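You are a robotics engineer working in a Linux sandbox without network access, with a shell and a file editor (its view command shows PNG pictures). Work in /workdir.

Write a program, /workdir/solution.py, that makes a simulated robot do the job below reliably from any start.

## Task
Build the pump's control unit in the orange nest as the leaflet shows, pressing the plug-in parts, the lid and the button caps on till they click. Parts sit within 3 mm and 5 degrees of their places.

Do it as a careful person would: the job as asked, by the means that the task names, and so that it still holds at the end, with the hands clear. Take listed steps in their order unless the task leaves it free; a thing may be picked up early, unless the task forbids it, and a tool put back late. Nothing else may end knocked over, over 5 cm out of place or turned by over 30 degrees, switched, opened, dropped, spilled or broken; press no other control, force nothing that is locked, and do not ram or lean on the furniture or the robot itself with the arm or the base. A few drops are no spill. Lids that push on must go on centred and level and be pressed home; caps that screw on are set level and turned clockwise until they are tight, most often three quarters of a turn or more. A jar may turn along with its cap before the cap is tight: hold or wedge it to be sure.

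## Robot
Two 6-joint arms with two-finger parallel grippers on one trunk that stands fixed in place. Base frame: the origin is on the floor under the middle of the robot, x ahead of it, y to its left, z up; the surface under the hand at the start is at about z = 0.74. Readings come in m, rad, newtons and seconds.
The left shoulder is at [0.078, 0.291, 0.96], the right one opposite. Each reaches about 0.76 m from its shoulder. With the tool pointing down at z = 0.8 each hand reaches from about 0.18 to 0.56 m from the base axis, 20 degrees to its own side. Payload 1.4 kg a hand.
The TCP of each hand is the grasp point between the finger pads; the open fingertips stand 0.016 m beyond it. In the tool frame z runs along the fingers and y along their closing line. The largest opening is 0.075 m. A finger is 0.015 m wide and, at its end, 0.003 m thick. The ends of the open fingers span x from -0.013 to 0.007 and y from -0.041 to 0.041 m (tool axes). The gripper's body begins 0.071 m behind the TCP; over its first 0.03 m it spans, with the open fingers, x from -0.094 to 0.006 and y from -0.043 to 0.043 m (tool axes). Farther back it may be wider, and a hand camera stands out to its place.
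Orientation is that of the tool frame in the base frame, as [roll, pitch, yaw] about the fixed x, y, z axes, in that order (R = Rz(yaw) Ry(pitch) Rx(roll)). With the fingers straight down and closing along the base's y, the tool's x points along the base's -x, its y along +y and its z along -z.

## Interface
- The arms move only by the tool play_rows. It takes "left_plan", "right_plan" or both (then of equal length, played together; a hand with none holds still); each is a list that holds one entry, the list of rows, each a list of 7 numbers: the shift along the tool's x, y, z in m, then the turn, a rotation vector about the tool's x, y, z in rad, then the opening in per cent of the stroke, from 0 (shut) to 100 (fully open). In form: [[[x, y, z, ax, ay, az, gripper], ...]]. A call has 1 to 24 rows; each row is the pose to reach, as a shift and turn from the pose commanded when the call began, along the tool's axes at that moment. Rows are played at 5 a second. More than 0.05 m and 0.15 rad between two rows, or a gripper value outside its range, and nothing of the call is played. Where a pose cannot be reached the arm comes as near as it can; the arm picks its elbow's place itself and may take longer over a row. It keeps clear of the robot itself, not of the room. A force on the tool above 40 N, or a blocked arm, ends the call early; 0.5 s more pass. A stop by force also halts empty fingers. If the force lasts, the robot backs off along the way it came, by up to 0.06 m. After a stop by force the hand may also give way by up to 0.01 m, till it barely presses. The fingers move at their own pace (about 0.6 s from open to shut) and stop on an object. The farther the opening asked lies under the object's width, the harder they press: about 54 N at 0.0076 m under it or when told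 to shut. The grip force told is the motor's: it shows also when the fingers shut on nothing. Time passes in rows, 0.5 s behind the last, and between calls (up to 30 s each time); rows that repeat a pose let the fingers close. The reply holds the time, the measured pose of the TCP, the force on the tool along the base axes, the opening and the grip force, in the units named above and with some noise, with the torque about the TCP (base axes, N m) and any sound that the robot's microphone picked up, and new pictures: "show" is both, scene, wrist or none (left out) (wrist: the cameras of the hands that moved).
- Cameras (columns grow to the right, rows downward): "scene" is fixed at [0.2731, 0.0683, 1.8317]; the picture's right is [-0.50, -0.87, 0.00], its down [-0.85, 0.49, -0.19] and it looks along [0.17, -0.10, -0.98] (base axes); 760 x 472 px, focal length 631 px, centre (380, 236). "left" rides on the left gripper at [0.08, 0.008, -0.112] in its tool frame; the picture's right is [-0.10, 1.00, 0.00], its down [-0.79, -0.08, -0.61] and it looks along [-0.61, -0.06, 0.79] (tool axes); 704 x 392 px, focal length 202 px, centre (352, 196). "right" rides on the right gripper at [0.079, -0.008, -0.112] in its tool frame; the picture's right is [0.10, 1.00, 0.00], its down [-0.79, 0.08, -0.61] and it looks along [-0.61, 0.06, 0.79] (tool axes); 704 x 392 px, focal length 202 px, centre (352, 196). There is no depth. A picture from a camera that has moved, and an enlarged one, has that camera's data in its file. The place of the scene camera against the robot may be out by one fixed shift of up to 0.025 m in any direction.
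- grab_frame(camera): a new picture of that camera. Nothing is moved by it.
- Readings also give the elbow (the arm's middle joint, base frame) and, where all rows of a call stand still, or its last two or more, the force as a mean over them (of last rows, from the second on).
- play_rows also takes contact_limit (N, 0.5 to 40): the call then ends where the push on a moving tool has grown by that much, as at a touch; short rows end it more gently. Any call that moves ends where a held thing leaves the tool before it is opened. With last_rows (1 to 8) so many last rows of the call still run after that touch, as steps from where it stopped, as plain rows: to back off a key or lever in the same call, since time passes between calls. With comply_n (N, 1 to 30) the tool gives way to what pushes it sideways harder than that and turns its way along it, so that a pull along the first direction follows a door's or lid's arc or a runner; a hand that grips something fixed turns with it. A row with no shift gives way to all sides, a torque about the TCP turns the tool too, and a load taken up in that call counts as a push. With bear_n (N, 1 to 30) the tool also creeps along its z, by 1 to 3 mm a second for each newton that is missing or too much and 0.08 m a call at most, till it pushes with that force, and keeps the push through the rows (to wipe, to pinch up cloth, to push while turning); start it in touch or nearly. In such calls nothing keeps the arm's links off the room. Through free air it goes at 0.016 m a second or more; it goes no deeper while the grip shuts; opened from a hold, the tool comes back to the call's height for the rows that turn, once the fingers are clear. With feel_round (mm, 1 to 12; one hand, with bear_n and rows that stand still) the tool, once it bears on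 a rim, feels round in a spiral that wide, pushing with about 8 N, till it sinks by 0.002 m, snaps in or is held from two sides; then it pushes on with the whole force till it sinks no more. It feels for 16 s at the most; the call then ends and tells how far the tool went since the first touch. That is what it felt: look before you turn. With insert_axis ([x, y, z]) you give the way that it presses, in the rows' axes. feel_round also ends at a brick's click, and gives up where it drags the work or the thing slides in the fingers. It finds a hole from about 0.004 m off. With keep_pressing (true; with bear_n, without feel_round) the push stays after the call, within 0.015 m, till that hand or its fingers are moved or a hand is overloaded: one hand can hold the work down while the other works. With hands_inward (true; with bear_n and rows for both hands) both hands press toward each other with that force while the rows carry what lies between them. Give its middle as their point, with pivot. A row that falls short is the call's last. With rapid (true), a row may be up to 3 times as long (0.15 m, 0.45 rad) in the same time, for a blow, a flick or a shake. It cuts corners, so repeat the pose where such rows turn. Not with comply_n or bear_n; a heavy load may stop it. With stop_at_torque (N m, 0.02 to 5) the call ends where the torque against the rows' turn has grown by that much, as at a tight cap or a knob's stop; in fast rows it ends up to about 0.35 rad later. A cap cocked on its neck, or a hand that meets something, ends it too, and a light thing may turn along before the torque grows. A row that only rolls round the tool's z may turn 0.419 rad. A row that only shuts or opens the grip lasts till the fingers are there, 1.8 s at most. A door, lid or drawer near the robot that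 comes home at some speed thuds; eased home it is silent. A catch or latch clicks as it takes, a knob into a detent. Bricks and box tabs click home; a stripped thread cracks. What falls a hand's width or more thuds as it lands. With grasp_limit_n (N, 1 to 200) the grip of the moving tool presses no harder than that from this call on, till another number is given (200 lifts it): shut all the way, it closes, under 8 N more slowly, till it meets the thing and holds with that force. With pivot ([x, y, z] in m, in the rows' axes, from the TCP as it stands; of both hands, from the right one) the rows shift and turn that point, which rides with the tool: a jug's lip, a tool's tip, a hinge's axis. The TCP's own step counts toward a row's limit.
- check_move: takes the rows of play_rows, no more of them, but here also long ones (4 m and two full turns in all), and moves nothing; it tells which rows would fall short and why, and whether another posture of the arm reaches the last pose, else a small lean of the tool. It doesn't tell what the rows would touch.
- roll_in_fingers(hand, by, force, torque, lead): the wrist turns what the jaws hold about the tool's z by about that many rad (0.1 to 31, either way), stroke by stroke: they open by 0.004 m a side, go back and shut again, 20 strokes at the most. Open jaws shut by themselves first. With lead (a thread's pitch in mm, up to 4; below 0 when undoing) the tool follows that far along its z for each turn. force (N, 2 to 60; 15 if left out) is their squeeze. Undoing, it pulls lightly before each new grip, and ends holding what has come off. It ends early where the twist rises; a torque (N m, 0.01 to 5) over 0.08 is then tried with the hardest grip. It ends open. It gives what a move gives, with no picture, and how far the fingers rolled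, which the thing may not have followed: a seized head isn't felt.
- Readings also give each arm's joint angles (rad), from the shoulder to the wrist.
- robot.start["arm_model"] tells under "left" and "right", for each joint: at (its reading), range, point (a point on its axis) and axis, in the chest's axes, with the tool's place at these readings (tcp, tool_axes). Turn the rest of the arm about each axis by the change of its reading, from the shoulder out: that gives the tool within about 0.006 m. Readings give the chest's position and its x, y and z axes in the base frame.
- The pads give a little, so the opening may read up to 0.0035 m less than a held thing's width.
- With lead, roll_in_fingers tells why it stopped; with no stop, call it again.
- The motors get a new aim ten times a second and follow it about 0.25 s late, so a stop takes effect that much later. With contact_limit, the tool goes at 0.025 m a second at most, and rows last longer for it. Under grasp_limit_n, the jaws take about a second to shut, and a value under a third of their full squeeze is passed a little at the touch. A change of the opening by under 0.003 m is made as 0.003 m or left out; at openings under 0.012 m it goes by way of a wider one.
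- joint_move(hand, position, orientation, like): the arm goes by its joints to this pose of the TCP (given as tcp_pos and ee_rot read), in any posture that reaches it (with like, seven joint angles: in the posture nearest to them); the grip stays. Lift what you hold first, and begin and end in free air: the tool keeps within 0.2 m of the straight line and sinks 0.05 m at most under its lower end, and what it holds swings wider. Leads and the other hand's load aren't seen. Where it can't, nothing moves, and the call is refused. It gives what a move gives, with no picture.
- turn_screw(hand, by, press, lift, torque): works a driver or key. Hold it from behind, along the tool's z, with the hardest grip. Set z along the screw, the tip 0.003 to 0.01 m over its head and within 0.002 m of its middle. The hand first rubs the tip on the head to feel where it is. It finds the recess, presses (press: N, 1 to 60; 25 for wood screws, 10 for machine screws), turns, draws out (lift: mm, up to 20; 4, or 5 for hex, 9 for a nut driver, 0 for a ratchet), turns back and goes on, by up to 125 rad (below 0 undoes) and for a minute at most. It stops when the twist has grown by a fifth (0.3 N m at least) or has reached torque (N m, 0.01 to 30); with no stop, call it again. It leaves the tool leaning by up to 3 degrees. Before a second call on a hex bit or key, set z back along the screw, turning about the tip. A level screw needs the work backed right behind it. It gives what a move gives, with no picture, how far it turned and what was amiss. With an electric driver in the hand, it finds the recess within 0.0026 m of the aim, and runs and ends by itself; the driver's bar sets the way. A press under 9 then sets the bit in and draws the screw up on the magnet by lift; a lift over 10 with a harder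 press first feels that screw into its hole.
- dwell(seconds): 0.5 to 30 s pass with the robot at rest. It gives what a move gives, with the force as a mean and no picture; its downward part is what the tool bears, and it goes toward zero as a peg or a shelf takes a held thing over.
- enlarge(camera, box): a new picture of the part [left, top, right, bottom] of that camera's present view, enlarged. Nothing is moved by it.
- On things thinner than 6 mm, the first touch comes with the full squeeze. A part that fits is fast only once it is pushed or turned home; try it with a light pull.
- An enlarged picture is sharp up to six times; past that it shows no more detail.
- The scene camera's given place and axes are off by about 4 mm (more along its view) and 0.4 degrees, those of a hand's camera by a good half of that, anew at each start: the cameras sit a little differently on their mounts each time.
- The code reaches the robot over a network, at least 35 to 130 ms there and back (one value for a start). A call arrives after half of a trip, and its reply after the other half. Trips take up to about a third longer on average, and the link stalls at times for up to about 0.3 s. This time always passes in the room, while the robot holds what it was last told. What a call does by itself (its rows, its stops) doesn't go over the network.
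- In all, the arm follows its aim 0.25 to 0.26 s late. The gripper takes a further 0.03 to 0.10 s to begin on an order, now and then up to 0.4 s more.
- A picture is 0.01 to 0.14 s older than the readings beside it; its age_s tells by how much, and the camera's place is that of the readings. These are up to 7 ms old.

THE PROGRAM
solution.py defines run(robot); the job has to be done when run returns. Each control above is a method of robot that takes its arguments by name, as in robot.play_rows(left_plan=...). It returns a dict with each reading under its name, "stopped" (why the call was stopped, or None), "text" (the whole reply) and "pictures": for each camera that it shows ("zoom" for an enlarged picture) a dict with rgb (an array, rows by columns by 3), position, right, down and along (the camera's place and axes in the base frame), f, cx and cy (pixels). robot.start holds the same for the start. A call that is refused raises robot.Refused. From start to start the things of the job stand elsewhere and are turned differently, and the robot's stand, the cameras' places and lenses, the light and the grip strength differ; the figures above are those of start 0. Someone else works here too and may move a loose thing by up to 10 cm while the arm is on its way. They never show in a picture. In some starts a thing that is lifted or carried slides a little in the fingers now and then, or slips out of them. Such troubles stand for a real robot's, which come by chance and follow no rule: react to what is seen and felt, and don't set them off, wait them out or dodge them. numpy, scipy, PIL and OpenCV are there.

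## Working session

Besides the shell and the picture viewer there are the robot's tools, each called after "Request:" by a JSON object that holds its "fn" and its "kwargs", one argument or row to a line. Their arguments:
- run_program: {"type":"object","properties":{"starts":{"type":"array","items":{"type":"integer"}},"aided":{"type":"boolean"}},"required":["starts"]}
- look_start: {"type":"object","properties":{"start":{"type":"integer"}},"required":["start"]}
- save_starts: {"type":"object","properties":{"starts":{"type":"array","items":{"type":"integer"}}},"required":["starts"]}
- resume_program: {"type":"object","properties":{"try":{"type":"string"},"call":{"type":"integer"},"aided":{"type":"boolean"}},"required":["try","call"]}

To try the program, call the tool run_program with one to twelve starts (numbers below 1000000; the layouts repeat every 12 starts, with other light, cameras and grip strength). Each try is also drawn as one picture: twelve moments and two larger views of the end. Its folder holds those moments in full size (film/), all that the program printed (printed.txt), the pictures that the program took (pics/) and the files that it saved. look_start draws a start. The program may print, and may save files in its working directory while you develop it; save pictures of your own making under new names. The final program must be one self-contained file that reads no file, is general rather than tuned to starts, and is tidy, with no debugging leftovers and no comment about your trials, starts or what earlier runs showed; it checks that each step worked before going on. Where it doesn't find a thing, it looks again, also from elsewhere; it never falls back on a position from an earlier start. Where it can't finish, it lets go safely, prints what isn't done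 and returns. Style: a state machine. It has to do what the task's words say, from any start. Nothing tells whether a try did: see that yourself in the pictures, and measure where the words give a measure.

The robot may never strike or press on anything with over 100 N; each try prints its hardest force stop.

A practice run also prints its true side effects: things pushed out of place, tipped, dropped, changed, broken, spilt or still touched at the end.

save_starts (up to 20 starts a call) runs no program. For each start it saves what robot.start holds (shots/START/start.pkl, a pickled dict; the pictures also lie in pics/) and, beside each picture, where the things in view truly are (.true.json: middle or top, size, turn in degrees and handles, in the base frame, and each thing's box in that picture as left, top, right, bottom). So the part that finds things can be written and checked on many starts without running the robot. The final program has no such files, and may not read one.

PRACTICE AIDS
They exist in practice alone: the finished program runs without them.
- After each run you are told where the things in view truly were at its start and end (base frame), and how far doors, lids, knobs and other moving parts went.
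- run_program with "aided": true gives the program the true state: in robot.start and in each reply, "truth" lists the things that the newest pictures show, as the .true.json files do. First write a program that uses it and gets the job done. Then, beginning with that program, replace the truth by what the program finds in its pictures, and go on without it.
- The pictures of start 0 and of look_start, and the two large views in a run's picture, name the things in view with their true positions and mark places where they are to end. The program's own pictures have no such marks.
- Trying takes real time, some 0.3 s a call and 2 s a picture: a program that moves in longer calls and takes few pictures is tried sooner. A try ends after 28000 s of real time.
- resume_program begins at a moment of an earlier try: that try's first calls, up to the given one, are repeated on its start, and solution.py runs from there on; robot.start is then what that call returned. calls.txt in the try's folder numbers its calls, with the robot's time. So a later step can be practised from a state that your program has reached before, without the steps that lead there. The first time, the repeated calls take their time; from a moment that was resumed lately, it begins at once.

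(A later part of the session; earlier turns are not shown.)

```bash
cd /workdir; cat src/1_geo.py src/5_arm.py; cat build.sh
```

```text
"""Builds the pump's control unit in the orange nest.

The hand cameras find every part by fitting a model of its edges. Each arm first calibrates
itself on the nest. A planner chooses hand and grip, and sets a part down in between where it
has to be stood up, turned or handed over. A state machine (class Job) takes the parts through
look, plan, pick, align, press and check in the leaflet's order.
"""
import functools
import itertools
import math

import cv2
import numpy as np
from scipy.optimize import least_squares
from scipy.spatial.transform import Rotation

MM = 0.001
DEG = math.pi / 180
BENCH = 0.74
UP = np.array([0, 0, 1.0])


# ---------------------------------------------------------------- rigid motions

def rot(axis, angle):
    c, s = math.cos(angle), math.sin(angle)
    if axis == 'x':
        return np.array([[1, 0, 0], [0, c, -s], [0, s, c]])
    if axis == 'y':
        return np.array([[c, 0, s], [0, 1, 0], [-s, 0, c]])
    return np.array([[c, -s, 0], [s, c, 0], [0, 0, 1]])


def pose(R=None, p=(0, 0, 0)):
    T = np.eye(4)
    if R is not None:
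        T[:3, :3] = R
    T[:3, 3] = p
    return T


def inv(T):
    return pose(T[:3, :3].T, -T[:3, :3].T @ T[:3, 3])


def apply(T, points):
    return np.asarray(points) @ T[:3, :3].T + T[:3, 3]


def from_twist(v):
    """Pose from a shift and a rotation vector."""
    return pose(Rotation.from_rotvec(v[3:]).as_matrix(), v[:3])


def to_twist(T):
    return np.r_[T[:3, 3], Rotation.from_matrix(T[:3, :3]).as_rotvec()]


def shifted(T, by):
    T = T.copy()
    T[..., :3, 3] += by
    return T


def turned(T, rotvec, about):
    R = Rotation.from_rotvec(rotvec).as_matrix()
    return pose(R, about - R @ about) @ T


def unit(v):
    return v / np.maximum(np.linalg.norm(v, axis=-1, keepdims=True), 1e-12)


def ramp(x, zero, one):
    return np.clip((x - zero) / (one - zero), 0, 1)


# ---------------------------------------------------------------- the arm's geometry
# Joint angles: azimuth, shoulder, elbow, wrist pitch, wrist roll, spin.

SIDE = {'left': 1, 'right': -1}
DOWN = np.diag([-1.0, 1, -1])
LOWEST = np.array([-2.5, -1.5, 0.42, -1.536, -1.536, -2.059])
HIGHEST = np.array([2.5, 2.059, 3.0, 1.536, 1.536, 2.059])
AXES = [2, 1, 1, 1, 0, 2]
STIFFNESS = np.array([80, 80, 80, 11, 11, 11])
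STICTION = np.array([0.24, 0.65, 0.45, 0.33, 0.32, 0.38]) * DEG
SCATTER = np.array([0.09, 0.15, 0.3, 0.19, 0.1, 0.1]) * DEG
SHAKEN = np.array([1, 0, 0, 1, 1, 1])
UPPER_ARM, FOREARM, WRIST, HAND = 0.264, (0.245, 0.06), 0.074, np.array([0.044, 0, 0.1663])
CAMERA = np.array([0.0795, 0, -0.1127])
WIDEST = 0.075


def shoulder(side):
    return np.array([0.06, 0.3 * side, 0.96])


def links(side, q):
    """The frames of the six joints and of the tool."""
    steps = (pose(rot('z', q[0]), shoulder(side)),
             pose(rot('y', q[1]), (0.02, 0, 0)),
             pose(rot('y', q[2] - math.pi / 2), (0, 0, UPPER_ARM)),
             pose(rot('y', q[3] - math.pi / 2), (FOREARM[0], 0, FOREARM[1])),
             pose(rot('x', q[4]), (0, 0, -WRIST)),
             pose(rot('z', q[5])),
             pose(DOWN, DOWN @ HAND))
    return list(itertools.accumulate(steps, np.matmul))


def jacobian(side, q, point):
    frames = links(side, q)[:6]
    axes = np.array([T[:3, k] for T, k in zip(frames, AXES)])
    return np.c_[np.cross(axes, point - np.array([T[:3, 3] for T in frames])), axes].T


def joints_for(side, T):
    """The joint angles for tool poses; the elbow is straight where they are out of reach."""
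    x, z = -T[..., :3, 0], T[..., :3, 2]
    wrist = T[..., :3, 3] - T[..., :3, :3] @ HAND - shoulder(side)
    azimuth = np.arctan2(wrist[..., 1], wrist[..., 0])
    out = np.stack([np.cos(azimuth), np.sin(azimuth), 0 * azimuth], -1)
    pitch = np.arctan2(-(z * out).sum(-1), -z[..., 2])
    roll = np.arcsin(np.clip((z * np.cross(UP, out)).sum(-1), -1, 1))
    ahead = np.cos(pitch)[..., None] * out - np.sin(pitch)[..., None] * UP
    spin = np.arctan2((x * np.cross(ahead, z)).sum(-1), (x * ahead).sum(-1))
    r = (wrist * out).sum(-1) - 0.02 + WRIST * np.sin(pitch)
    h = wrist[..., 2] + WRIST * np.cos(pitch)
    lower = math.hypot(*FOREARM)
    bend = np.arccos(np.clip((r * r + h * h - UPPER_ARM ** 2 - lower ** 2) / (2 * UPPER_ARM * lower), -1, 1))
    lean = np.arctan2(r, h) - np.arctan2(lower * np.sin(bend), UPPER_ARM + lower * np.cos(bend))
    elbow = bend + math.atan2(FOREARM[1], FOREARM[0])
    return np.stack([azimuth, lean, elbow, pitch + math.pi - lean - elbow, roll, spin], -1)


def room(q):
    return np.minimum(q - LOWEST, HIGHEST - q)


def strain(q):
    """0 for an easy posture, more near the joints' ends, infinite at them."""
    return np.where(room(q).min(-1) > 0.08, (ramp(room(q), 0.4, 0.08) ** 2).sum(-1), np.inf)


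def gripper_solids(width):
    solids = [Block('hidden', (-94, 8), (-width / MM / 2 - 28, width / MM / 2 + 28), (-72, -49)),
              Block('hidden', (-94, 8), (-58, 58), (-101, -72))]
    sections = ((-50, -68, 3, 24), (-11.4, -30, 1.1, 7.8), (15.7, -7, 0.58, 2.95))
    for s in (-1, 1):
        for (z0, back0, in0, out0), (z1, back1, in1, out1) in zip(sections, sections[1:]):
            y = sorted(s * (width / MM / 2 + d) for d in (in0, out0))
            solids.append(Block('finger', (back0, 5.5), y, (z0, z1),
                                flare=(back0 - back1, 0, *(in0 - in1, out1 - out0)[::s])))
    return solids


def hull_points():
    """Points on the shut gripper: x, y, z, the side that they move to as it opens, and the room that they need."""
    def line(a, b, step):
        return np.linspace(a, b, int(np.linalg.norm(np.subtract(a, b)) / step) + 2)

    def box(x, y, z):
        return np.array(np.meshgrid(line(*x, 18), line(*y, 18), z)).reshape(3, -1).T

    finger = [line((-10, y, 15.7), (5.5, y, 15.7), 4) for y in (0.3, 3)]
    for sections in (((5.5, 3, 15.7), (5.5, 7.8, -11), (5.5, 25, -52), (5.5, 25, -71)),
                     ((-10, 3, 15.7), (-32, 7.8, -11), (-72, 25, -52), (-94, 25, -71)),
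                     ((5.5, 0.3, 15.7), (5.5, 1, -25)), ((-10, 0.3, 15.7), (-45, 1, -25))):
        finger += [line(a, b, 5 if a[2] > 0 else 9)[1:] for a, b in zip(sections, sections[1:])]
    finger = np.concatenate(finger)
    body = np.concatenate([box((-94, -94), (-50, 50), (-71, -101)), box((6, 6), (-50, 50), (-71, -101)),
                           box((66, 94), (-22, 22), (-99, -128))])
    points = np.concatenate([finger, finger * [1, -1, 1], body])
    sides = np.repeat([1, -1, 0], [len(finger), len(finger), len(body)])
    margins = 1.5 + 5 * ramp(np.hypot(points[:, 0], points[:, 2] - 15.7), 12, 110)
    return points * MM, sides, margins * MM


HULL, HULL_SIDES, HULL_MARGINS = hull_points()


def hull(opening):
    return HULL + np.outer(HULL_SIDES, (0, opening / 2, 0))


def camera_mount(side):
    return pose(rot('z', (90 + 5.6 * side) * DEG) @ rot('x', -37.75 * DEG), CAMERA + (0, 0.0078 * side, 0))


def camera_pose(shot):
    R = np.array([shot['right'], shot['down'], shot['along']]).T
    return pose(Rotation.from_matrix(R).as_matrix(), shot['position'])


# ---------------------------------------------------------------- moving an arm

class Interrupted(Exception):
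    """The robot ended a move early."""


def row_length(twist):
    """The size of a step, in rows of a comfortable length."""
    return np.maximum(np.linalg.norm(twist[..., :3], axis=-1) / 0.04, np.linalg.norm(twist[..., 3:], axis=-1) / 0.125)


class Arm:
    """One arm with its camera. Joint angles are as the motors read them; poses are true ones."""

    def __init__(self, robot, hand):
        self.robot, self.hand, self.side = robot, hand, SIDE[hand]
        self.offsets = np.zeros(6)
        self.mount = self.seen_mount = camera_mount(self.side)
        self.gain = np.ones(3, np.float32)
        self.opening, self.load, self.heard = WIDEST, np.zeros((0, 3)), ''
        self.read(robot.start)
        self.aim, self.bias = self.q, np.zeros(6)

    def read(self, reply):
        """Takes the joint angles from their own readings and from the tool's, which is finer."""
        T = pose(Rotation.from_euler('xyz', reply[self.hand + '_ee_rot']).as_matrix(), reply[self.hand + '_tcp_pos'])
        a, s = reply[self.hand + '_joint angles'], self.side
        q = np.array([-s * a[0], a[1], a[3], a[4], s * (a[5] - math.pi / 2), s * a[6]])
        now, weight = links(s, q)[6], np.repeat([7, 1], 3)
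        J = jacobian(s, q, T[:3, 3]) * weight[:, None]
        error = np.r_[T[:3, 3] - now[:3, 3], to_twist(T @ inv(now))[3:]] * weight
        self.q = q + np.linalg.solve(J.T @ J + np.eye(6), J.T @ error)
        self.width = reply[self.hand + '_gripper_width']

    def tool(self, q=None):
        return links(self.side, (self.q if q is None else q) + self.offsets)[6]

    def joints(self, T):
        return joints_for(self.side, T) - self.offsets

    def fingers(self):
        return gripper_solids(self.width), self.tool()

    # -------- pictures

    def develop(self, shot):
        self.q = joints_for(self.side, camera_pose(shot) @ inv(camera_mount(self.side)))
        return Picture(shot['rgb'] * self.gain, self.tool() @ self.mount, shot['f'], shot['cx'], shot['cy'])

    def frame(self):
        return self.develop(self.robot.grab_frame(camera=self.hand)['pictures'][self.hand])

    def zoom(self, points, margin):
        """An enlarged picture round these points."""
        shot = self.robot.start['pictures'][self.hand]
        whole = Picture(shot['rgb'], self.tool() @ self.mount, shot['f'], shot['cx'], shot['cy'])
        uv, pad = whole.project(points), margin / whole.grain(points)[:, None]
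        low, high = (uv - pad).min(0), (uv + pad).max(0)
        size = whole.size * np.clip(((high - low) / whole.size).max(), 1 / 6, 1)
        corner = np.clip((low + high - size) / 2, 0, whole.size - size)
        box = [int(round(v)) for v in (*corner, *(corner + size))]
        return self.develop(self.robot.enlarge(camera=self.hand, box=box)['pictures']['zoom'])

    # -------- plain moves

    def jump(self, q):
        """Goes to a posture by the robot's own joint move, which also tells us what it is commanded to."""
        T, s = links(self.side, q)[6], self.side
        like = [-s * q[0], q[1], 0, q[2], q[3], math.pi / 2 + s * q[4], s * q[5]]
        self.read(self.robot.joint_move(hand=self.hand, position=T[:3, 3].tolist(), like=[float(v) for v in like],
                                        orientation=Rotation.from_matrix(T[:3, :3]).as_euler('xyz').tolist()))
        self.aim = q

    def play(self, path, **options):
        """Commands these postures, a row each, or more where a step is too long for one."""
        ahead = [self.aim]
        for q in path:
            step = to_twist(inv(links(self.side, ahead[-1])[6]) @ links(self.side, q)[6])
            ahead += list(np.linspace(ahead[-1], q, 2 + int(row_length(step) / 1.1))[1:])
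        del ahead[0]
        while ahead:
            start = inv(links(self.side, self.aim)[6])
            rows = np.array([to_twist(start @ links(self.side, q)[6]) for q in ahead[:24]])
            count = 1 + int(np.cumprod(row_length(np.diff(rows, axis=0)) < 1.18).sum())
            plan = [[*row.tolist(), float(100 * self.opening / WIDEST)] for row in rows[:count]]
            reply = self.robot.play_rows(**{self.hand + '_plan': [plan]}, **options)
            self.aim, ahead = ahead[count - 1], ahead[count:]
            self.heard += reply['text']
            self.read(reply)
            if reply['stopped']:
                self.aim = self.q
                raise Interrupted(reply['stopped'])

    def glide(self, waypoints, pace=1.0):
        """Follows straight lines in joint space, with a gentle start and end."""
        path = np.clip([self.aim, *waypoints], LOWEST - (0, 0, 0.1, 0, 0, 0), HIGHEST)
        path = np.concatenate([path[:1]] + [np.linspace(a, b, 7)[1:] for a, b in zip(path, path[1:])])
        tools = [links(self.side, q)[6] for q in path]
        steps = np.array([to_twist(inv(a) @ b) for a, b in zip(tools, tools[1:])])
        along = np.r_[0, np.cumsum(row_length(steps) + 1e-6)]
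        count = math.ceil(along[-1] / pace) + 2
        k = np.arange(count)
        speed = np.minimum(np.minimum(k + 1, count - k) / 3, 1)
        marks = np.cumsum(speed) / speed.sum() * along[-1]
        self.play(np.array([np.interp(np.r_[marks, along[-1]], along, joint) for joint in path.T]).T)

    def grip(self, opening):
        self.opening = min(opening, WIDEST)
        self.play([self.aim] * 4)

    def raised(self, q, by):
        """The posture that much higher, leaning outward if the arm needs it."""
        T = shifted(self.tool(q), by * UP)
        lean = 2 * DEG * np.array([math.sin(q[0]), -math.cos(q[0]), 0])
        for k in range(30):
            higher = self.joints(turned(T, k * lean, T[:3, 3]))
            if room(higher).min() > min(0.04, room(q).min() - 0.01):
                return higher
        return q - np.array([0, 2.5, 0, 0, 0, 0]) * by

    def above(self, q, level):
        """The posture raised till the gripper and its load are above a level."""
        points = np.concatenate([hull(self.opening), self.load])
        for _ in range(3):
            short = level - apply(self.tool(q), points)[:, 2].min()
            if short > MM:
                q = self.raised(q, short)
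        return q

    def go(self, q, pace=1.0, via=()):
        """Glides to a posture, commanding as much more as friction will hold back."""
        before = via[-1] if len(via) else self.q
        self.glide([*via, q + self.bias + STICTION * np.clip((q - before) / (0.5 * DEG), -1, 1)], pace)

    def go_straight(self, q, pace=0.4):
        a, b = self.tool(), self.tool(q)
        way = to_twist(inv(a) @ b)
        via = [self.joints(a @ from_twist(way * part)) for part in (0.25, 0.5, 0.75)]
        self.go(q, pace, [step for step in via if room(step).min() > -0.05])

    def lift(self, level):
        higher = self.above(self.q, level)
        if self.tool(higher)[2, 3] > self.tool()[2, 3] + 6 * MM:
            self.go_straight(higher)

    def travel(self, q, level):
        """Goes to above a posture, keeping above a level on the way."""
        self.lift(level)
        path = [self.above(step, level) for step in np.linspace(self.q, self.above(q, level), 7)[1:]]
        self.go(path[-1], 1.0, path[:-1])

    # -------- fine moves

    def settle(self, goal, point, tolerance, axes=np.eye(3), tries=12):
        """Brings a point of the tool to its place at the goal in spite of the joints' stick and slip.

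        tolerance is three shifts in mm along `axes` and three turns in degrees. Every joint that
        moves lands a little at random, so each try moves only those that are worth it. The light
        joints get there with a fading shake, which leaves them in the middle of their friction."""
        scale = np.block([[axes.T, np.zeros((3, 3))], [np.zeros((3, 3)), np.eye(3)]])
        scale /= (np.array(tolerance) * np.repeat([MM, DEG], 3))[:, None]
        choices = np.array(list(itertools.product((0, 1), repeat=6)))[1:]
        extra = np.zeros(6)
        for _ in range(tries):
            T = self.tool()
            error = scale @ np.r_[apply(goal, point) - apply(T, point), to_twist(goal @ inv(T))[3:]]
            if error @ error < 1:
                return True
            J = scale @ jacobian(self.side, self.q + self.offsets, apply(T, point))
            steps = np.linalg.pinv(J * choices[:, None]) @ error * choices
            left = ((error - steps @ J.T) ** 2).sum(1)
            scatter = choices @ ((J * SCATTER) ** 2).sum(0)
            step = steps[np.argmin(np.where(left < 0.6, left + 0.3 * scatter, 1e3 + left))]
            before, way = self.q, np.sign(step)
            push, shake = way * STICTION * (1 - SHAKEN), way * STICTION * SHAKEN
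            aim = before + self.bias + step + push + way * extra
            self.play([aim + size * shake for size in (3, -3, 2.5, -2, 1.5, -1, 0)])
            moved = ((self.q - before) * way > 0.1 * DEG) | (shake != 0)
            self.bias += 0.35 * moved * (aim - self.q - push - self.bias)
            extra = np.where(moved | (step == 0), 0, extra + 0.1 * DEG)
        return False

    def swung(self, T, point, by):
        """The tool pose reached from T by the shoulder joint alone when a point of the tool has risen by that much."""
        q = self.joints(T)
        rate = jacobian(self.side, q + self.offsets, apply(T, point))[2, 1]
        return self.tool(q + np.array([0, by / rate, 0, 0, 0, 0]))

    def lower(self, point, by):
        """Lowers a point of the tool by the shoulder joint alone, so that the others stay where they are."""
        aim = self.q + self.bias
        aim[1] += self.joints(self.swung(self.tool(), point, -by))[1] - self.q[1] + STICTION[1]
        self.play(np.linspace(self.aim, aim, 7)[[1, 2, 3, 4, 5, 6, 6]])

    def press(self, point, force, pace=0.15):
        """Pushes straight down at a point of the tool, by commanding what the soft joints will give."""
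        J = jacobian(self.side, self.q + self.offsets, apply(self.tool(), point))
        self.glide([self.q + self.bias - force * J[2] / STIFFNESS], pace)
#!/bin/bash
# build.sh [final | STOP_PART [RESUME_STATE]]
cd /workdir
cat src/[1-9]_*.py > core.py
if [ "$1" = final ]; then cp core.py solution.py; else
{ cat core.py; echo; echo "STOP='$1'; RESUME='$2'; STATES='prepare calibrate survey next_part look look_for_top lost plan pick carry replan set_down recover align lower feel press check push_home finish'.split()"; [ -n "$EXP" ] && cat dev/$EXP.py; cat dev/harness.py; } > solution.py; fi
python3 -m py_compile solution.py
```

```bash
cd /workdir; cat src/7_job.py
```

```text
# ---------------------------------------------------------------- the job

PARKED = np.array([0.55, 0.0, 1.55, 1.35, 0, 0])
NEST_DEPTHS = (0, 0.014, -0.014, 0.028, -0.028, 0.042)
SURE = 0.45


class GiveUp(Exception):
    """The job can't be finished."""


class Part:
    def __init__(self, name, kind, base, seat):
        self.name, self.kind, self.base, self.seat = name, kind, base, pose(None, np.array(seat) * MM)
        self.pose = None      # where it lies, once recognised
        self.leads = []       # where it may lie, likeliest first
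        self.refuted = []     # where it was looked for in vain
        self.place = None     # its pose in the nest's frame, once built in
        self.tries = {}

    def count(self, what, limit):
        self.tries[what] = self.tries.get(what, 0) + 1
        if self.tries[what] > limit:
            raise GiveUp(f'too many {what} for the {self.name}')
        return self.tries[what]


class Job:
    """The state machine: each state is a method that returns the next state."""

    def __init__(self, robot):
        self.robot = robot
        self.arms = [Arm(robot, hand) for hand in SIDE]
        self.parts = {step[0]: Part(*step) for step in LEAFLET}
        self.nest, self.sightings = None, []
        self.arm = self.part = self.step = self.in_hand = self.station = None

    def run(self, state):
        while state:
            try:
                state = state()
            except Interrupted as reason:
                print('move interrupted:', reason)
                state = self.recover

    # -------- what is where

    def level(self):
        """The height above which the hands travel."""
        return BENCH + (0.088 if self.parts['lid'].place is not None else 0.068)

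    def built(self, nest=None):
        nest = self.nest if nest is None else nest
        return [(NEST.solids, nest)] + [(part.kind.solids, nest @ part.place)
                                        for part in self.parts.values() if part.place is not None]

    def loose(self):
        """The other parts that have been recognised on the bench."""
        return [(part.kind.solids, part.pose) for part in self.parts.values()
                if part is not self.part and part.place is None and part.pose is not None]

    def relief(self, *more):
        guessed = [([Drum('hidden', (0, 0), part.kind.radius / MM + 3, (0, part.kind.hi[2] / MM))],
                    pose(None, part.leads[0])) for part in self.parts.values()
                   if part is not self.part and part.place is None and part.pose is None and part.leads]
        return Relief(self.nest, self.built() + self.loose() + guessed + list(more))

    def seat(self, nest):
        base = self.parts.get(self.part.base)
        return nest @ (base.place if base else np.eye(4)) @ self.part.seat

    def around(self):
        return [self.arm.fingers()] + self.built() + self.loose()

    # -------- moving to look

    def park(self, arm):
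        arm.travel(PARKED * (arm.side, 1, 1, 1, 1, 1), self.level() + 0.05)

    def use(self, arm):
        if self.arm not in (None, arm):
            self.park(self.arm)
        self.arm = arm

    def view(self, point, distance, sight=-UP, arms=None, liking=None):
        """Brings a hand's camera to look at a point, as nearly along a line of sight as it easily can."""
        options = []
        for arm, further in itertools.product(arms or self.arms, (0, 0.05, 0.12)):
            q, lines, cost = viewpoints(arm, point, distance + further, self.level(), self.nest)
            cost += 8 * (1 - lines @ sight) + 15 * further + 0.5 * (self.arm is not arm)
            cost += liking(q) if liking else 0.15 * np.abs(q - arm.q).sum(1)
            if len(q):
                options.append((cost.min(), arm, q[cost.argmin()]))
        if not options:
            return False
        _, arm, q = min(options, key=lambda option: option[0])
        self.use(arm)
        arm.opening = WIDEST
        arm.travel(q, self.level())
        return True

    def valid(self, picture):
        """The pixels in which loose parts may show."""
        mask = 1 - picture.covered(self.around() if self.nest is not None else [self.arm.fingers()])
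        mask[int(0.62 * len(mask)):] = 0
        return mask

    # -------- states: getting ready

    def prepare(self):
        for arm in self.arms:
            picture = arm.develop(self.robot.start['pictures'][arm.hand])
            uv = picture.project(bench_grid(0.01)[15:60, 25:125])
            seen = picture.contains(uv) & (uv[..., 1] < 0.43 * picture.size[1])
            arm.gain = (BENCH_COLOUR / np.median(picture.sample(uv)[seen], axis=0)).astype(np.float32)
        for arm in sorted(self.arms, key=lambda arm: -arm.side * arm.q[0]):
            arm.jump(PARKED * (arm.side, 1, 1, 1, 1, 1))
        return self.calibrate

    def calibrate(self):
        """Finds each arm's joint offsets and camera mount from several views of the nest."""
        for arm in self.arms[::-1]:
            self.find_nest(arm)
            self.find_fingers(arm)
            self.adjust()
            used = [arm.q]
            while sum(sighting[0] is arm for sighting in self.sightings) < 7 and len(used) < 12:
                def novelty(q):
                    return -6 * np.linalg.norm((q[:, None] - used) * (1.5, 1.5, 1.5, 1, 1, 0.5), axis=2).min(1)

                self.view(self.nest[:3, 3], (0.25, 0.31)[len(used) % 2], arms=[arm], liking=novelty)
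                used.append(arm.q)
                self.sight_nest(arm)
        return self.survey

    def find_nest(self, arm):
        aims = [(x, y, BENCH) for x in (0.52, 0.4, 0.62) for y in (0.05, -0.15, 0.25)]
        for aim in ([] if self.nest is None else [self.nest[:3, 3]]) + aims:
            if self.view(np.array(aim), 0.36, arms=[arm]):
                picture = arm.frame()
                for _, point in spot(NEST, picture, bench_grid(2 * MM), 1 - picture.covered([arm.fingers()]))[:2]:
                    self.view(point, 0.33, arms=[arm])
                    picture = arm.zoom(point[None], NEST.radius + 0.04)
                    T, score = max((recognise(NEST, np.r_[point[:2], BENCH + dz], picture, [arm.fingers()], 0.06,
                                              (30, 30, 15, 5, 5, 20)) for dz in NEST_DEPTHS), key=lambda found: found[1])
                    if score > SURE + 0.1:
                        T = T @ NEST.turns[int(T[0, 1] < 0)]
                        self.sightings.append((arm, arm.q, inv(picture.T) @ T))
                        self.nest = T if self.nest is None else self.nest
                        return
        raise GiveUp('the nest was not found')

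    def sight_nest(self, arm):
        picture = arm.zoom(apply(self.nest, NEST.corners), 0.015)
        for dz in NEST_DEPTHS:
            for T in search(alone(NEST), [shifted(self.nest, dz * UP)], picture, [arm.fingers()], 0.04):
                T, share = fit(alone(NEST), T, picture, [arm.fingers()], (15, 15, 15, 3, 3, 3), 8 * MM)
                if share > SURE + 0.1:
                    self.sightings.append((arm, arm.q, inv(picture.T) @ T))
                    return self.adjust()

    def find_fingers(self, arm):
        fingers = [(gripper_solids(arm.width), np.eye(4))]
        picture = arm.zoom(apply(arm.tool(), [(0, y, z) for y in (-0.05, 0.05) for z in (0.016, -0.035)]), 0.005)
        T, share = fit(fingers, arm.tool(), picture, [], (3, 3, 3, 0.1, 0.1, 0.1), 8 * MM)
        if share > SURE:
            arm.mount = arm.seen_mount = inv(T) @ picture.T

    def adjust(self):
        """Joint offsets, camera mounts and the nest's pose that best explain all sightings of the nest."""
        spread = np.r_[np.full(6, 2.5 * DEG), np.full(3, 0.4 * MM), np.full(3, 0.2 * DEG)]
        noise = np.repeat([0.7 * MM, 0.2 * DEG], 3)

        def take(x):
            for arm, values in zip(self.arms, x[3:].reshape(2, 12) * spread):
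                arm.offsets, arm.mount = values[:6], from_twist(values[6:]) @ arm.seen_mount
            self.nest = NEST.placed(NEST.rests[0], (x[0], x[1], BENCH), x[2])

        def errors(x):
            take(x)
            misfit = np.array([to_twist(inv(self.nest) @ arm.tool(q) @ arm.mount @ seen)
                               for arm, q, seen in self.sightings]).ravel() / np.tile(noise, len(self.sightings))
            return np.r_[misfit / (1 + (misfit / 3) ** 2) ** 0.25, x[3:]]

        first = np.r_[self.nest[:2, 3], math.atan2(self.nest[1, 0], self.nest[0, 0]), np.zeros(24)]
        take(least_squares(errors, first, x_scale=np.r_[0.01, 0.01, 0.03, np.ones(24)], max_nfev=40).x)

    # -------- states: finding parts

    def survey(self):
        """Looks over the whole bench; each round does so from other places."""
        rounds = self.part.count('surveys', 4) if self.part else 0
        aside = (0, 0.12, -0.12)[rounds % 3]
        pictures = []
        aims = ((-0.29, 0.1), (-0.29, -0.17), (0, -0.2), (0.3, -0.17), (0.3, 0.1), (0, 0.12))
        for x, y in aims:
            if self.view(apply(self.nest, (x + aside, y, -0.008)), 0.38 - 0.02 * rounds,
                         liking=lambda q: 2 * np.abs(q[:, 0] + q[:, 5])):
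                pictures.append((self.arm.frame(), self.arm.fingers()))
        if self.part:
            self.part.refuted = []
        self.take_stock(pictures, [part for part in self.parts.values() if part.place is None])
        return self.look if self.part else self.next_part

    def take_stock(self, pictures, parts):
        """Updates these parts from wide pictures: the large ones are recognised, the small ones get leads."""
        grid = bench_grid(2 * MM)
        for part in parts:
            part.pose = None
        for part in sorted(parts, key=lambda part: -part.kind.radius):
            found = []
            known = self.built() + [(other.kind.solids, other.pose) for other in self.parts.values()
                                    if other.place is None and other.pose is not None]
            for picture, fingers in pictures:
                valid = 1 - picture.covered([fingers] + known)
                valid[int(0.62 * len(valid)):] = 0
                found += [(strength, np.r_[point[:2], BENCH], picture, fingers)
                          for strength, point in spot(part.kind, picture, grid, valid)
                          if furniture(self.nest, point) == 0 and picture.grain(point) < 3 * MM]
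            found.sort(key=lambda lead: -lead[0])
            part.leads = []
            for _, point, _, _ in found:
                if all(np.linalg.norm(point - other) > 0.02 for other in part.leads + part.refuted):
                    part.leads.append(point)
            del part.leads[4:]
            for _, point, picture, fingers in found[:3] if part.kind.large else []:
                T, score = recognise(part.kind, point, picture, [fingers] + known, 0.04)
                if score > SURE:
                    part.pose = rested(part.kind, T)
                    break
        first, second = (part for part in self.parts.values() if part.kind is WHITE_CAP)
        if first in parts and second in parts:
            second.leads = second.leads[1:] + second.leads[:1]

    def next_part(self):
        self.part = next((part for part in self.parts.values() if part.place is None), None)
        if self.part is None:
            return self.finish
        return self.look if self.part.pose is None else self.plan

    def look(self):
        """Follows the part's best lead with a close look."""
        part, kind = self.part, self.part.kind
        if not part.leads:
            return self.survey
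        part.count('looks', 30)
        point = part.leads.pop(0)
        if not self.view(point, 0.3 if kind.large else 0.23):
            return self.look
        picture = self.arm.zoom(point[None], kind.radius + 0.02)
        T, score = recognise(kind, point, picture, self.around(), 0.025)
        if score < SURE:
            part.refuted.append(point)
            elsewhere = part.leads
            self.take_stock([(self.arm.frame(), self.arm.fingers())], [part])
            part.leads = part.leads[:1] + elsewhere
            return self.look if part.pose is None else self.plan
        part.pose, part.refuted = rested(kind, T), []
        return self.plan if self.top_known(picture) else self.look_for_top

    def top_known(self, picture):
        """Turns the part's pose end for end if its marks say so; tells whether they say anything."""
        part, kind = self.part, self.part.kind
        if not len(kind.marks):
            return True
        other = part.pose @ turned(np.eye(4), (0, math.pi, 0), kind.middle)
        evidence = marks_seen(kind, part.pose, picture, self.around()) - marks_seen(kind, other, picture, self.around())
        if evidence < 0:
            part.pose = other
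        return abs(evidence) > 0.6

    def look_for_top(self):
        part, kind = self.part, self.part.kind
        middle = apply(part.pose, kind.middle)
        end = part.pose[:3, 2] * np.sign(part.pose[:3, 2] @ (middle - shoulder(self.arm.side)))
        for way in (1, -1):
            if self.view(middle, 0.21, unit(0.8 * way * end * (1, 1, 0) - UP)):
                picture = self.find_again()
                if picture is None:
                    return self.lost
                if self.top_known(picture):
                    break
        return self.plan

    def find_again(self):
        """Refines the pose of the part where it was last seen; returns the picture, or None if it isn't there."""
        part, kind = self.part, self.part.kind
        picture = self.arm.zoom(apply(part.pose, kind.corners), 0.012)
        guesses = [turned(part.pose, UP * angle * DEG, apply(part.pose, kind.middle)) for angle in (0, -6, 6, -14, 14)]
        best = (0, None)
        for T in [part.pose] + search(alone(kind), guesses, picture, self.around(), 0.012)[:2]:
            T, share = fit_part(kind, T, picture, self.around(), (6, 6, 2, 0.7, 0.7, 10), 3 * MM)
            score = share * ramp(colour_match(kind, T, picture, self.around()), 0.1, 0.4)
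            best = max(best, (score, T), key=lambda found: found[0])
        if best[0] < SURE:
            return None
        part.pose = best[1]
        return picture

    def lost(self):
        """The part isn't where it should be: look for it round about."""
        part = self.part
        point = np.r_[apply(part.pose, part.kind.middle)[:2], BENCH]
        self.arm.load, self.in_hand, part.pose, part.refuted = np.zeros((0, 3)), None, None, []
        part.leads = [point]
        if self.view(point, 0.36):
            self.take_stock([(self.arm.frame(), self.arm.fingers())], [part])
            part.leads.sort(key=lambda lead: np.linalg.norm(lead - point) > 0.13)
        return self.look if part.pose is None else self.plan

    # -------- states: fetching

    def plan(self):
        part = self.part
        part.count('plans', 16)
        source = rested(part.kind, part.pose)
        self.step = plan_step(part.kind, source, self.seat(self.nest), self.arms, self.relief(),
                              self.relief((part.kind.solids, source)))
        if self.step is None:
            raise GiveUp(f'no way to grip the {part.name}')
        part.pose = self.step.source
        return self.pick

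    def pick(self):
        part, step, arm = self.part, self.step, self.step.arm
        self.use(arm)
        arm.opening = WIDEST
        arm.travel(arm.joints(step.source @ step.grip), self.level())
        if self.find_again() is None:
            return self.lost
        change = to_twist(inv(step.source) @ part.pose)
        if np.linalg.norm(change[:3]) > 6 * MM or np.linalg.norm(change[3:]) > 8 * DEG:
            return self.plan
        goal = part.pose @ step.grip
        arm.opening = min(step.width + WIDER_TO_PICK, WIDEST)
        arm.go_straight(arm.joints(shifted(goal, 0.02 * UP)), 0.6)
        arm.settle(shifted(goal, 0.02 * UP), PAD, (2, 2, 4, 1.5, 1.5, 1.5), tries=3)
        arm.go_straight(arm.joints(goal), 0.2)
        arm.settle(goal, PAD, (1.5, 1.5, 1.2, 1.5, 1.5, 2))
        before = arm.tool()
        arm.grip(0)
        if not -4.5 * MM < arm.width - step.width < 2 * MM:
            arm.grip(step.width + WIDER_TO_PICK)
            arm.lift(self.level())
            return self.lost
        off = to_twist(inv(before) @ part.pose @ step.grip)
        self.in_hand = from_twist(off * (1, 0, 1, 0, 1, 0)) @ inv(step.grip)
        arm.load = apply(self.in_hand, part.kind.corners)
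        arm.go_straight(arm.raised(arm.q, 0.02), 0.25)
        return self.carry

    def held(self):
        return self.arm.tool() @ self.in_hand

    def see_held(self, picture, others, doubt=(2.5, 0.7, 2.5, 1, 3, 1)):
        """Measures how the part sits in the fingers; False if it isn't there."""
        kind, arm = self.part.kind, self.arm
        others = [arm.fingers()] + others
        axes = arm.tool()[:3, :3]
        T, share = fit_part(kind, self.held(), picture, others, doubt, 3 * MM, axes)
        if share < SURE + 0.15:
            guesses = [turned(self.held(), axes[:, 1] * angle * DEG, apply(arm.tool(), PAD)) for angle in range(-30, 31, 6)]
            others = [fit_part(kind, guess, picture, others, (6, 1, 6, 2, 10, 2), 3 * MM, axes)
                      for guess in search(alone(kind), guesses, picture, others, 0.012)[:3]]
            T, share = max([(T, share)] + [found for found in others if found[1] > share + 0.1], key=lambda found: found[1])
        if share < SURE - 0.2:
            return False
        self.in_hand = inv(arm.tool()) @ T
        arm.load = apply(self.in_hand, kind.corners)
        return True

    def carry(self):
        step, arm = self.step, self.arm
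        arm.travel(arm.joints(step.target @ inv(self.in_hand)), self.level())
        picture = arm.zoom(apply(self.held(), self.part.kind.corners), 0.008)
        if arm.width < step.width - 4.5 * MM or not self.see_held(picture, self.built() + self.loose()):
            return self.recover
        return self.align if step.final else self.set_down

    def set_down(self):
        part, step, arm = self.part, self.step, self.arm
        goal = step.target @ inv(self.in_hand)
        foot = apply(inv(goal), np.r_[apply(step.target, part.kind.middle)[:2], BENCH])
        hover = arm.swung(goal, foot, 5 * MM)
        arm.go_straight(arm.joints(hover), 0.4)
        arm.settle(hover, foot, (6, 6, 2.5, 0.9, 0.9, 3))
        arm.lower(foot, 10 * MM)
        self.let_go(foot, WIDER_TO_PICK + 4 * MM)
        part.pose = rested(part.kind, part.pose)
        return self.plan

    def let_go(self, foot, wider):
        arm = self.arm
        arm.press(foot, 0.5, 0.3)
        self.part.pose = self.held()
        arm.grip(self.step.width + wider)
        arm.load, self.in_hand = np.zeros((0, 3)), None
        arm.go_straight(arm.raised(arm.q, 0.025), 0.25)
        arm.lift(self.level())

    def recover(self):
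        """After a stop, or with nothing in the fingers: find out where the part is."""
        if self.part is None:
            raise GiveUp('a move was stopped')
        self.part.count('stops', 6)
        if self.in_hand is not None:
            self.part.pose = self.held()
        self.arm.grip(WIDEST)
        self.arm.load, self.in_hand = np.zeros((0, 3)), None
        self.arm.lift(self.level())
        return self.look if self.part.pose is None else self.lost

    # -------- states: building in

    def see_station(self, picture, held, doubt, reach):
        """Measures the nest with what is built into it, as it shows from the present posture."""
        base = self.parts.get(self.part.base)
        carriers = [part for part in (self.parts['case'], base) if part and part.place is not None]
        group = alone(NEST) + [(part.kind.solids, part.place) for part in dict.fromkeys(carriers)]
        others = [self.arm.fingers(), *held] + [(part.kind.solids, self.station @ part.place) for part in self.parts.values()
                                                if part.place is not None and part not in carriers]
        T, share = fit(group, self.station, picture, others, doubt, reach)
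        if share > SURE - 0.15:
            self.station = T
        return share > SURE - 0.15

    def measure_fit(self, first):
        """Measures the held part and its seat in one picture; returns the part's goal."""
        kind, arm = self.part.kind, self.arm
        points = np.r_[apply(self.held(), kind.corners), apply(self.seat(self.station), kind.corners)]
        picture = arm.zoom(points, 0.025)
        self.see_station(picture, [(kind.solids, self.held())], (3, 3, 2, 0.4, 0.4, 0.7), (5 if first else 2.5) * MM)
        if not first and not self.see_held(picture, self.built(self.station), (1, 0.5, 1, 0.5, 1.5, 0.5)):
            return None
        seat = self.seat(self.station)
        turn = inv(seat) @ self.held()
        if kind.round:
            return seat @ pose(rot('z', math.atan2(turn[1, 0], turn[0, 0])))
        return seat @ kind.turns[np.argmax(kind.turns[:, 0, 0] * turn[0, 0])]

    def align(self):
        """Brings the part just over its seat and lowers it; again if it comes down on the rim."""
        part, kind, arm = self.part, self.part.kind, self.arm
        self.station = self.nest
        target = self.measure_fit(True)
        lever = max(kind.radius / MM, 20) * DEG
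        for attempt in range(8):
            for shot in range(4):
                goal = shifted(target, (kind.entry - MM) * UP) @ inv(self.in_hand)
                foot = self.in_hand[:3, 3]
                hover = arm.swung(goal, foot, 6 * MM)
                path = unit(apply(hover, foot) - apply(goal, foot))
                across = unit(np.cross(path, (1, 0, 0)))
                axes = np.c_[across, np.cross(path, across), path]
                if shot == 0:
                    arm.go_straight(arm.joints(hover), 0.3)
                near = 0.45 * kind.play
                tolerance = (near, near, 2.5, 1, 1, 10 if kind.round else near / lever)
                arm.settle(hover, foot, tolerance, axes, 16)
                target = self.measure_fit(False)
                if target is None:
                    return self.recover
                off = to_twist(inv(target) @ arm.swung(arm.tool(), self.in_hand[:3, 3], target[2, 3] + kind.entry - MM - self.held()[2, 3]) @ self.in_hand)
                print(f'   off {np.round(off[:3] / MM, 2)} {np.round(off[3:] / DEG, 2)} gap {(self.held()[2, 3] - target[2, 3] - kind.entry) / MM:.1f}')
                if max(np.hypot(*off[:2]), abs(off[5]) * kind.radius) < 0.6 * kind.play * MM:
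                    break
            arm.heard = ''
            foot = self.in_hand[:3, 3]
            arm.lower(foot, self.held()[2, 3] - target[2, 3] - kind.entry + 12 * MM)
            self.report('lowered', target)
            arm.press(foot, 6)
            self.report('6 N', target)
            if self.held()[2, 3] - target[2, 3] < kind.entry - 2 * MM:
                self.step.target = target
                return self.press
            arm.press(foot, 0.5)
        raise GiveUp(f'the {part.name} does not go in')

    def report(self, what, target):
        off = to_twist(inv(target) @ self.held())
        print('  ', what, np.round(off[:3] / MM, 2), np.round(off[3:] / DEG, 2), [line for line in self.arm.heard.split('\n') if 'sound' in line or 'click' in line])

    def press(self):
        arm, foot = self.arm, self.in_hand[:3, 3]
        for force in (12, 18, 25, 33) if self.part.kind.clicks else ():
            if 'click' in arm.heard:
                break
            arm.press(foot, force)
            self.report(f'{force} N', self.step.target)
        self.let_go(foot, WIDER_TO_RELEASE)
        return self.check

    def check(self):
        part, kind, arm = self.part, self.part.kind, self.arm
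        arm.grip(WIDEST)
        picture = arm.zoom(apply(part.pose, kind.corners), 0.03)
        self.see_station(picture, [(kind.solids, part.pose)], (3, 3, 2, 0.4, 0.4, 0.7), 3 * MM)
        seat = self.seat(self.station)
        T, share = fit(alone(kind), seat, picture, [arm.fingers()] + self.built(self.station), (2, 2, 3, 2, 2, 3), 3 * MM)
        off = to_twist(inv(seat) @ T)
        print(f'{part.name}: check', np.round(off[:3] / MM, 2), np.round(off[3:] / DEG, 2), round(share, 2))
        part.place = inv(self.station) @ seat
        if kind.large:
            part.place = part.place @ from_twist(off * (1, 1, 0, 0, 0, 1))
        return self.next_part

    def finish(self):
        self.park(self.arm)
        print('the control unit is built')


def run(robot):
    job = Job(robot)
    try:
        job.run(job.prepare)
    except GiveUp as reason:
        print('gave up:', reason)
```

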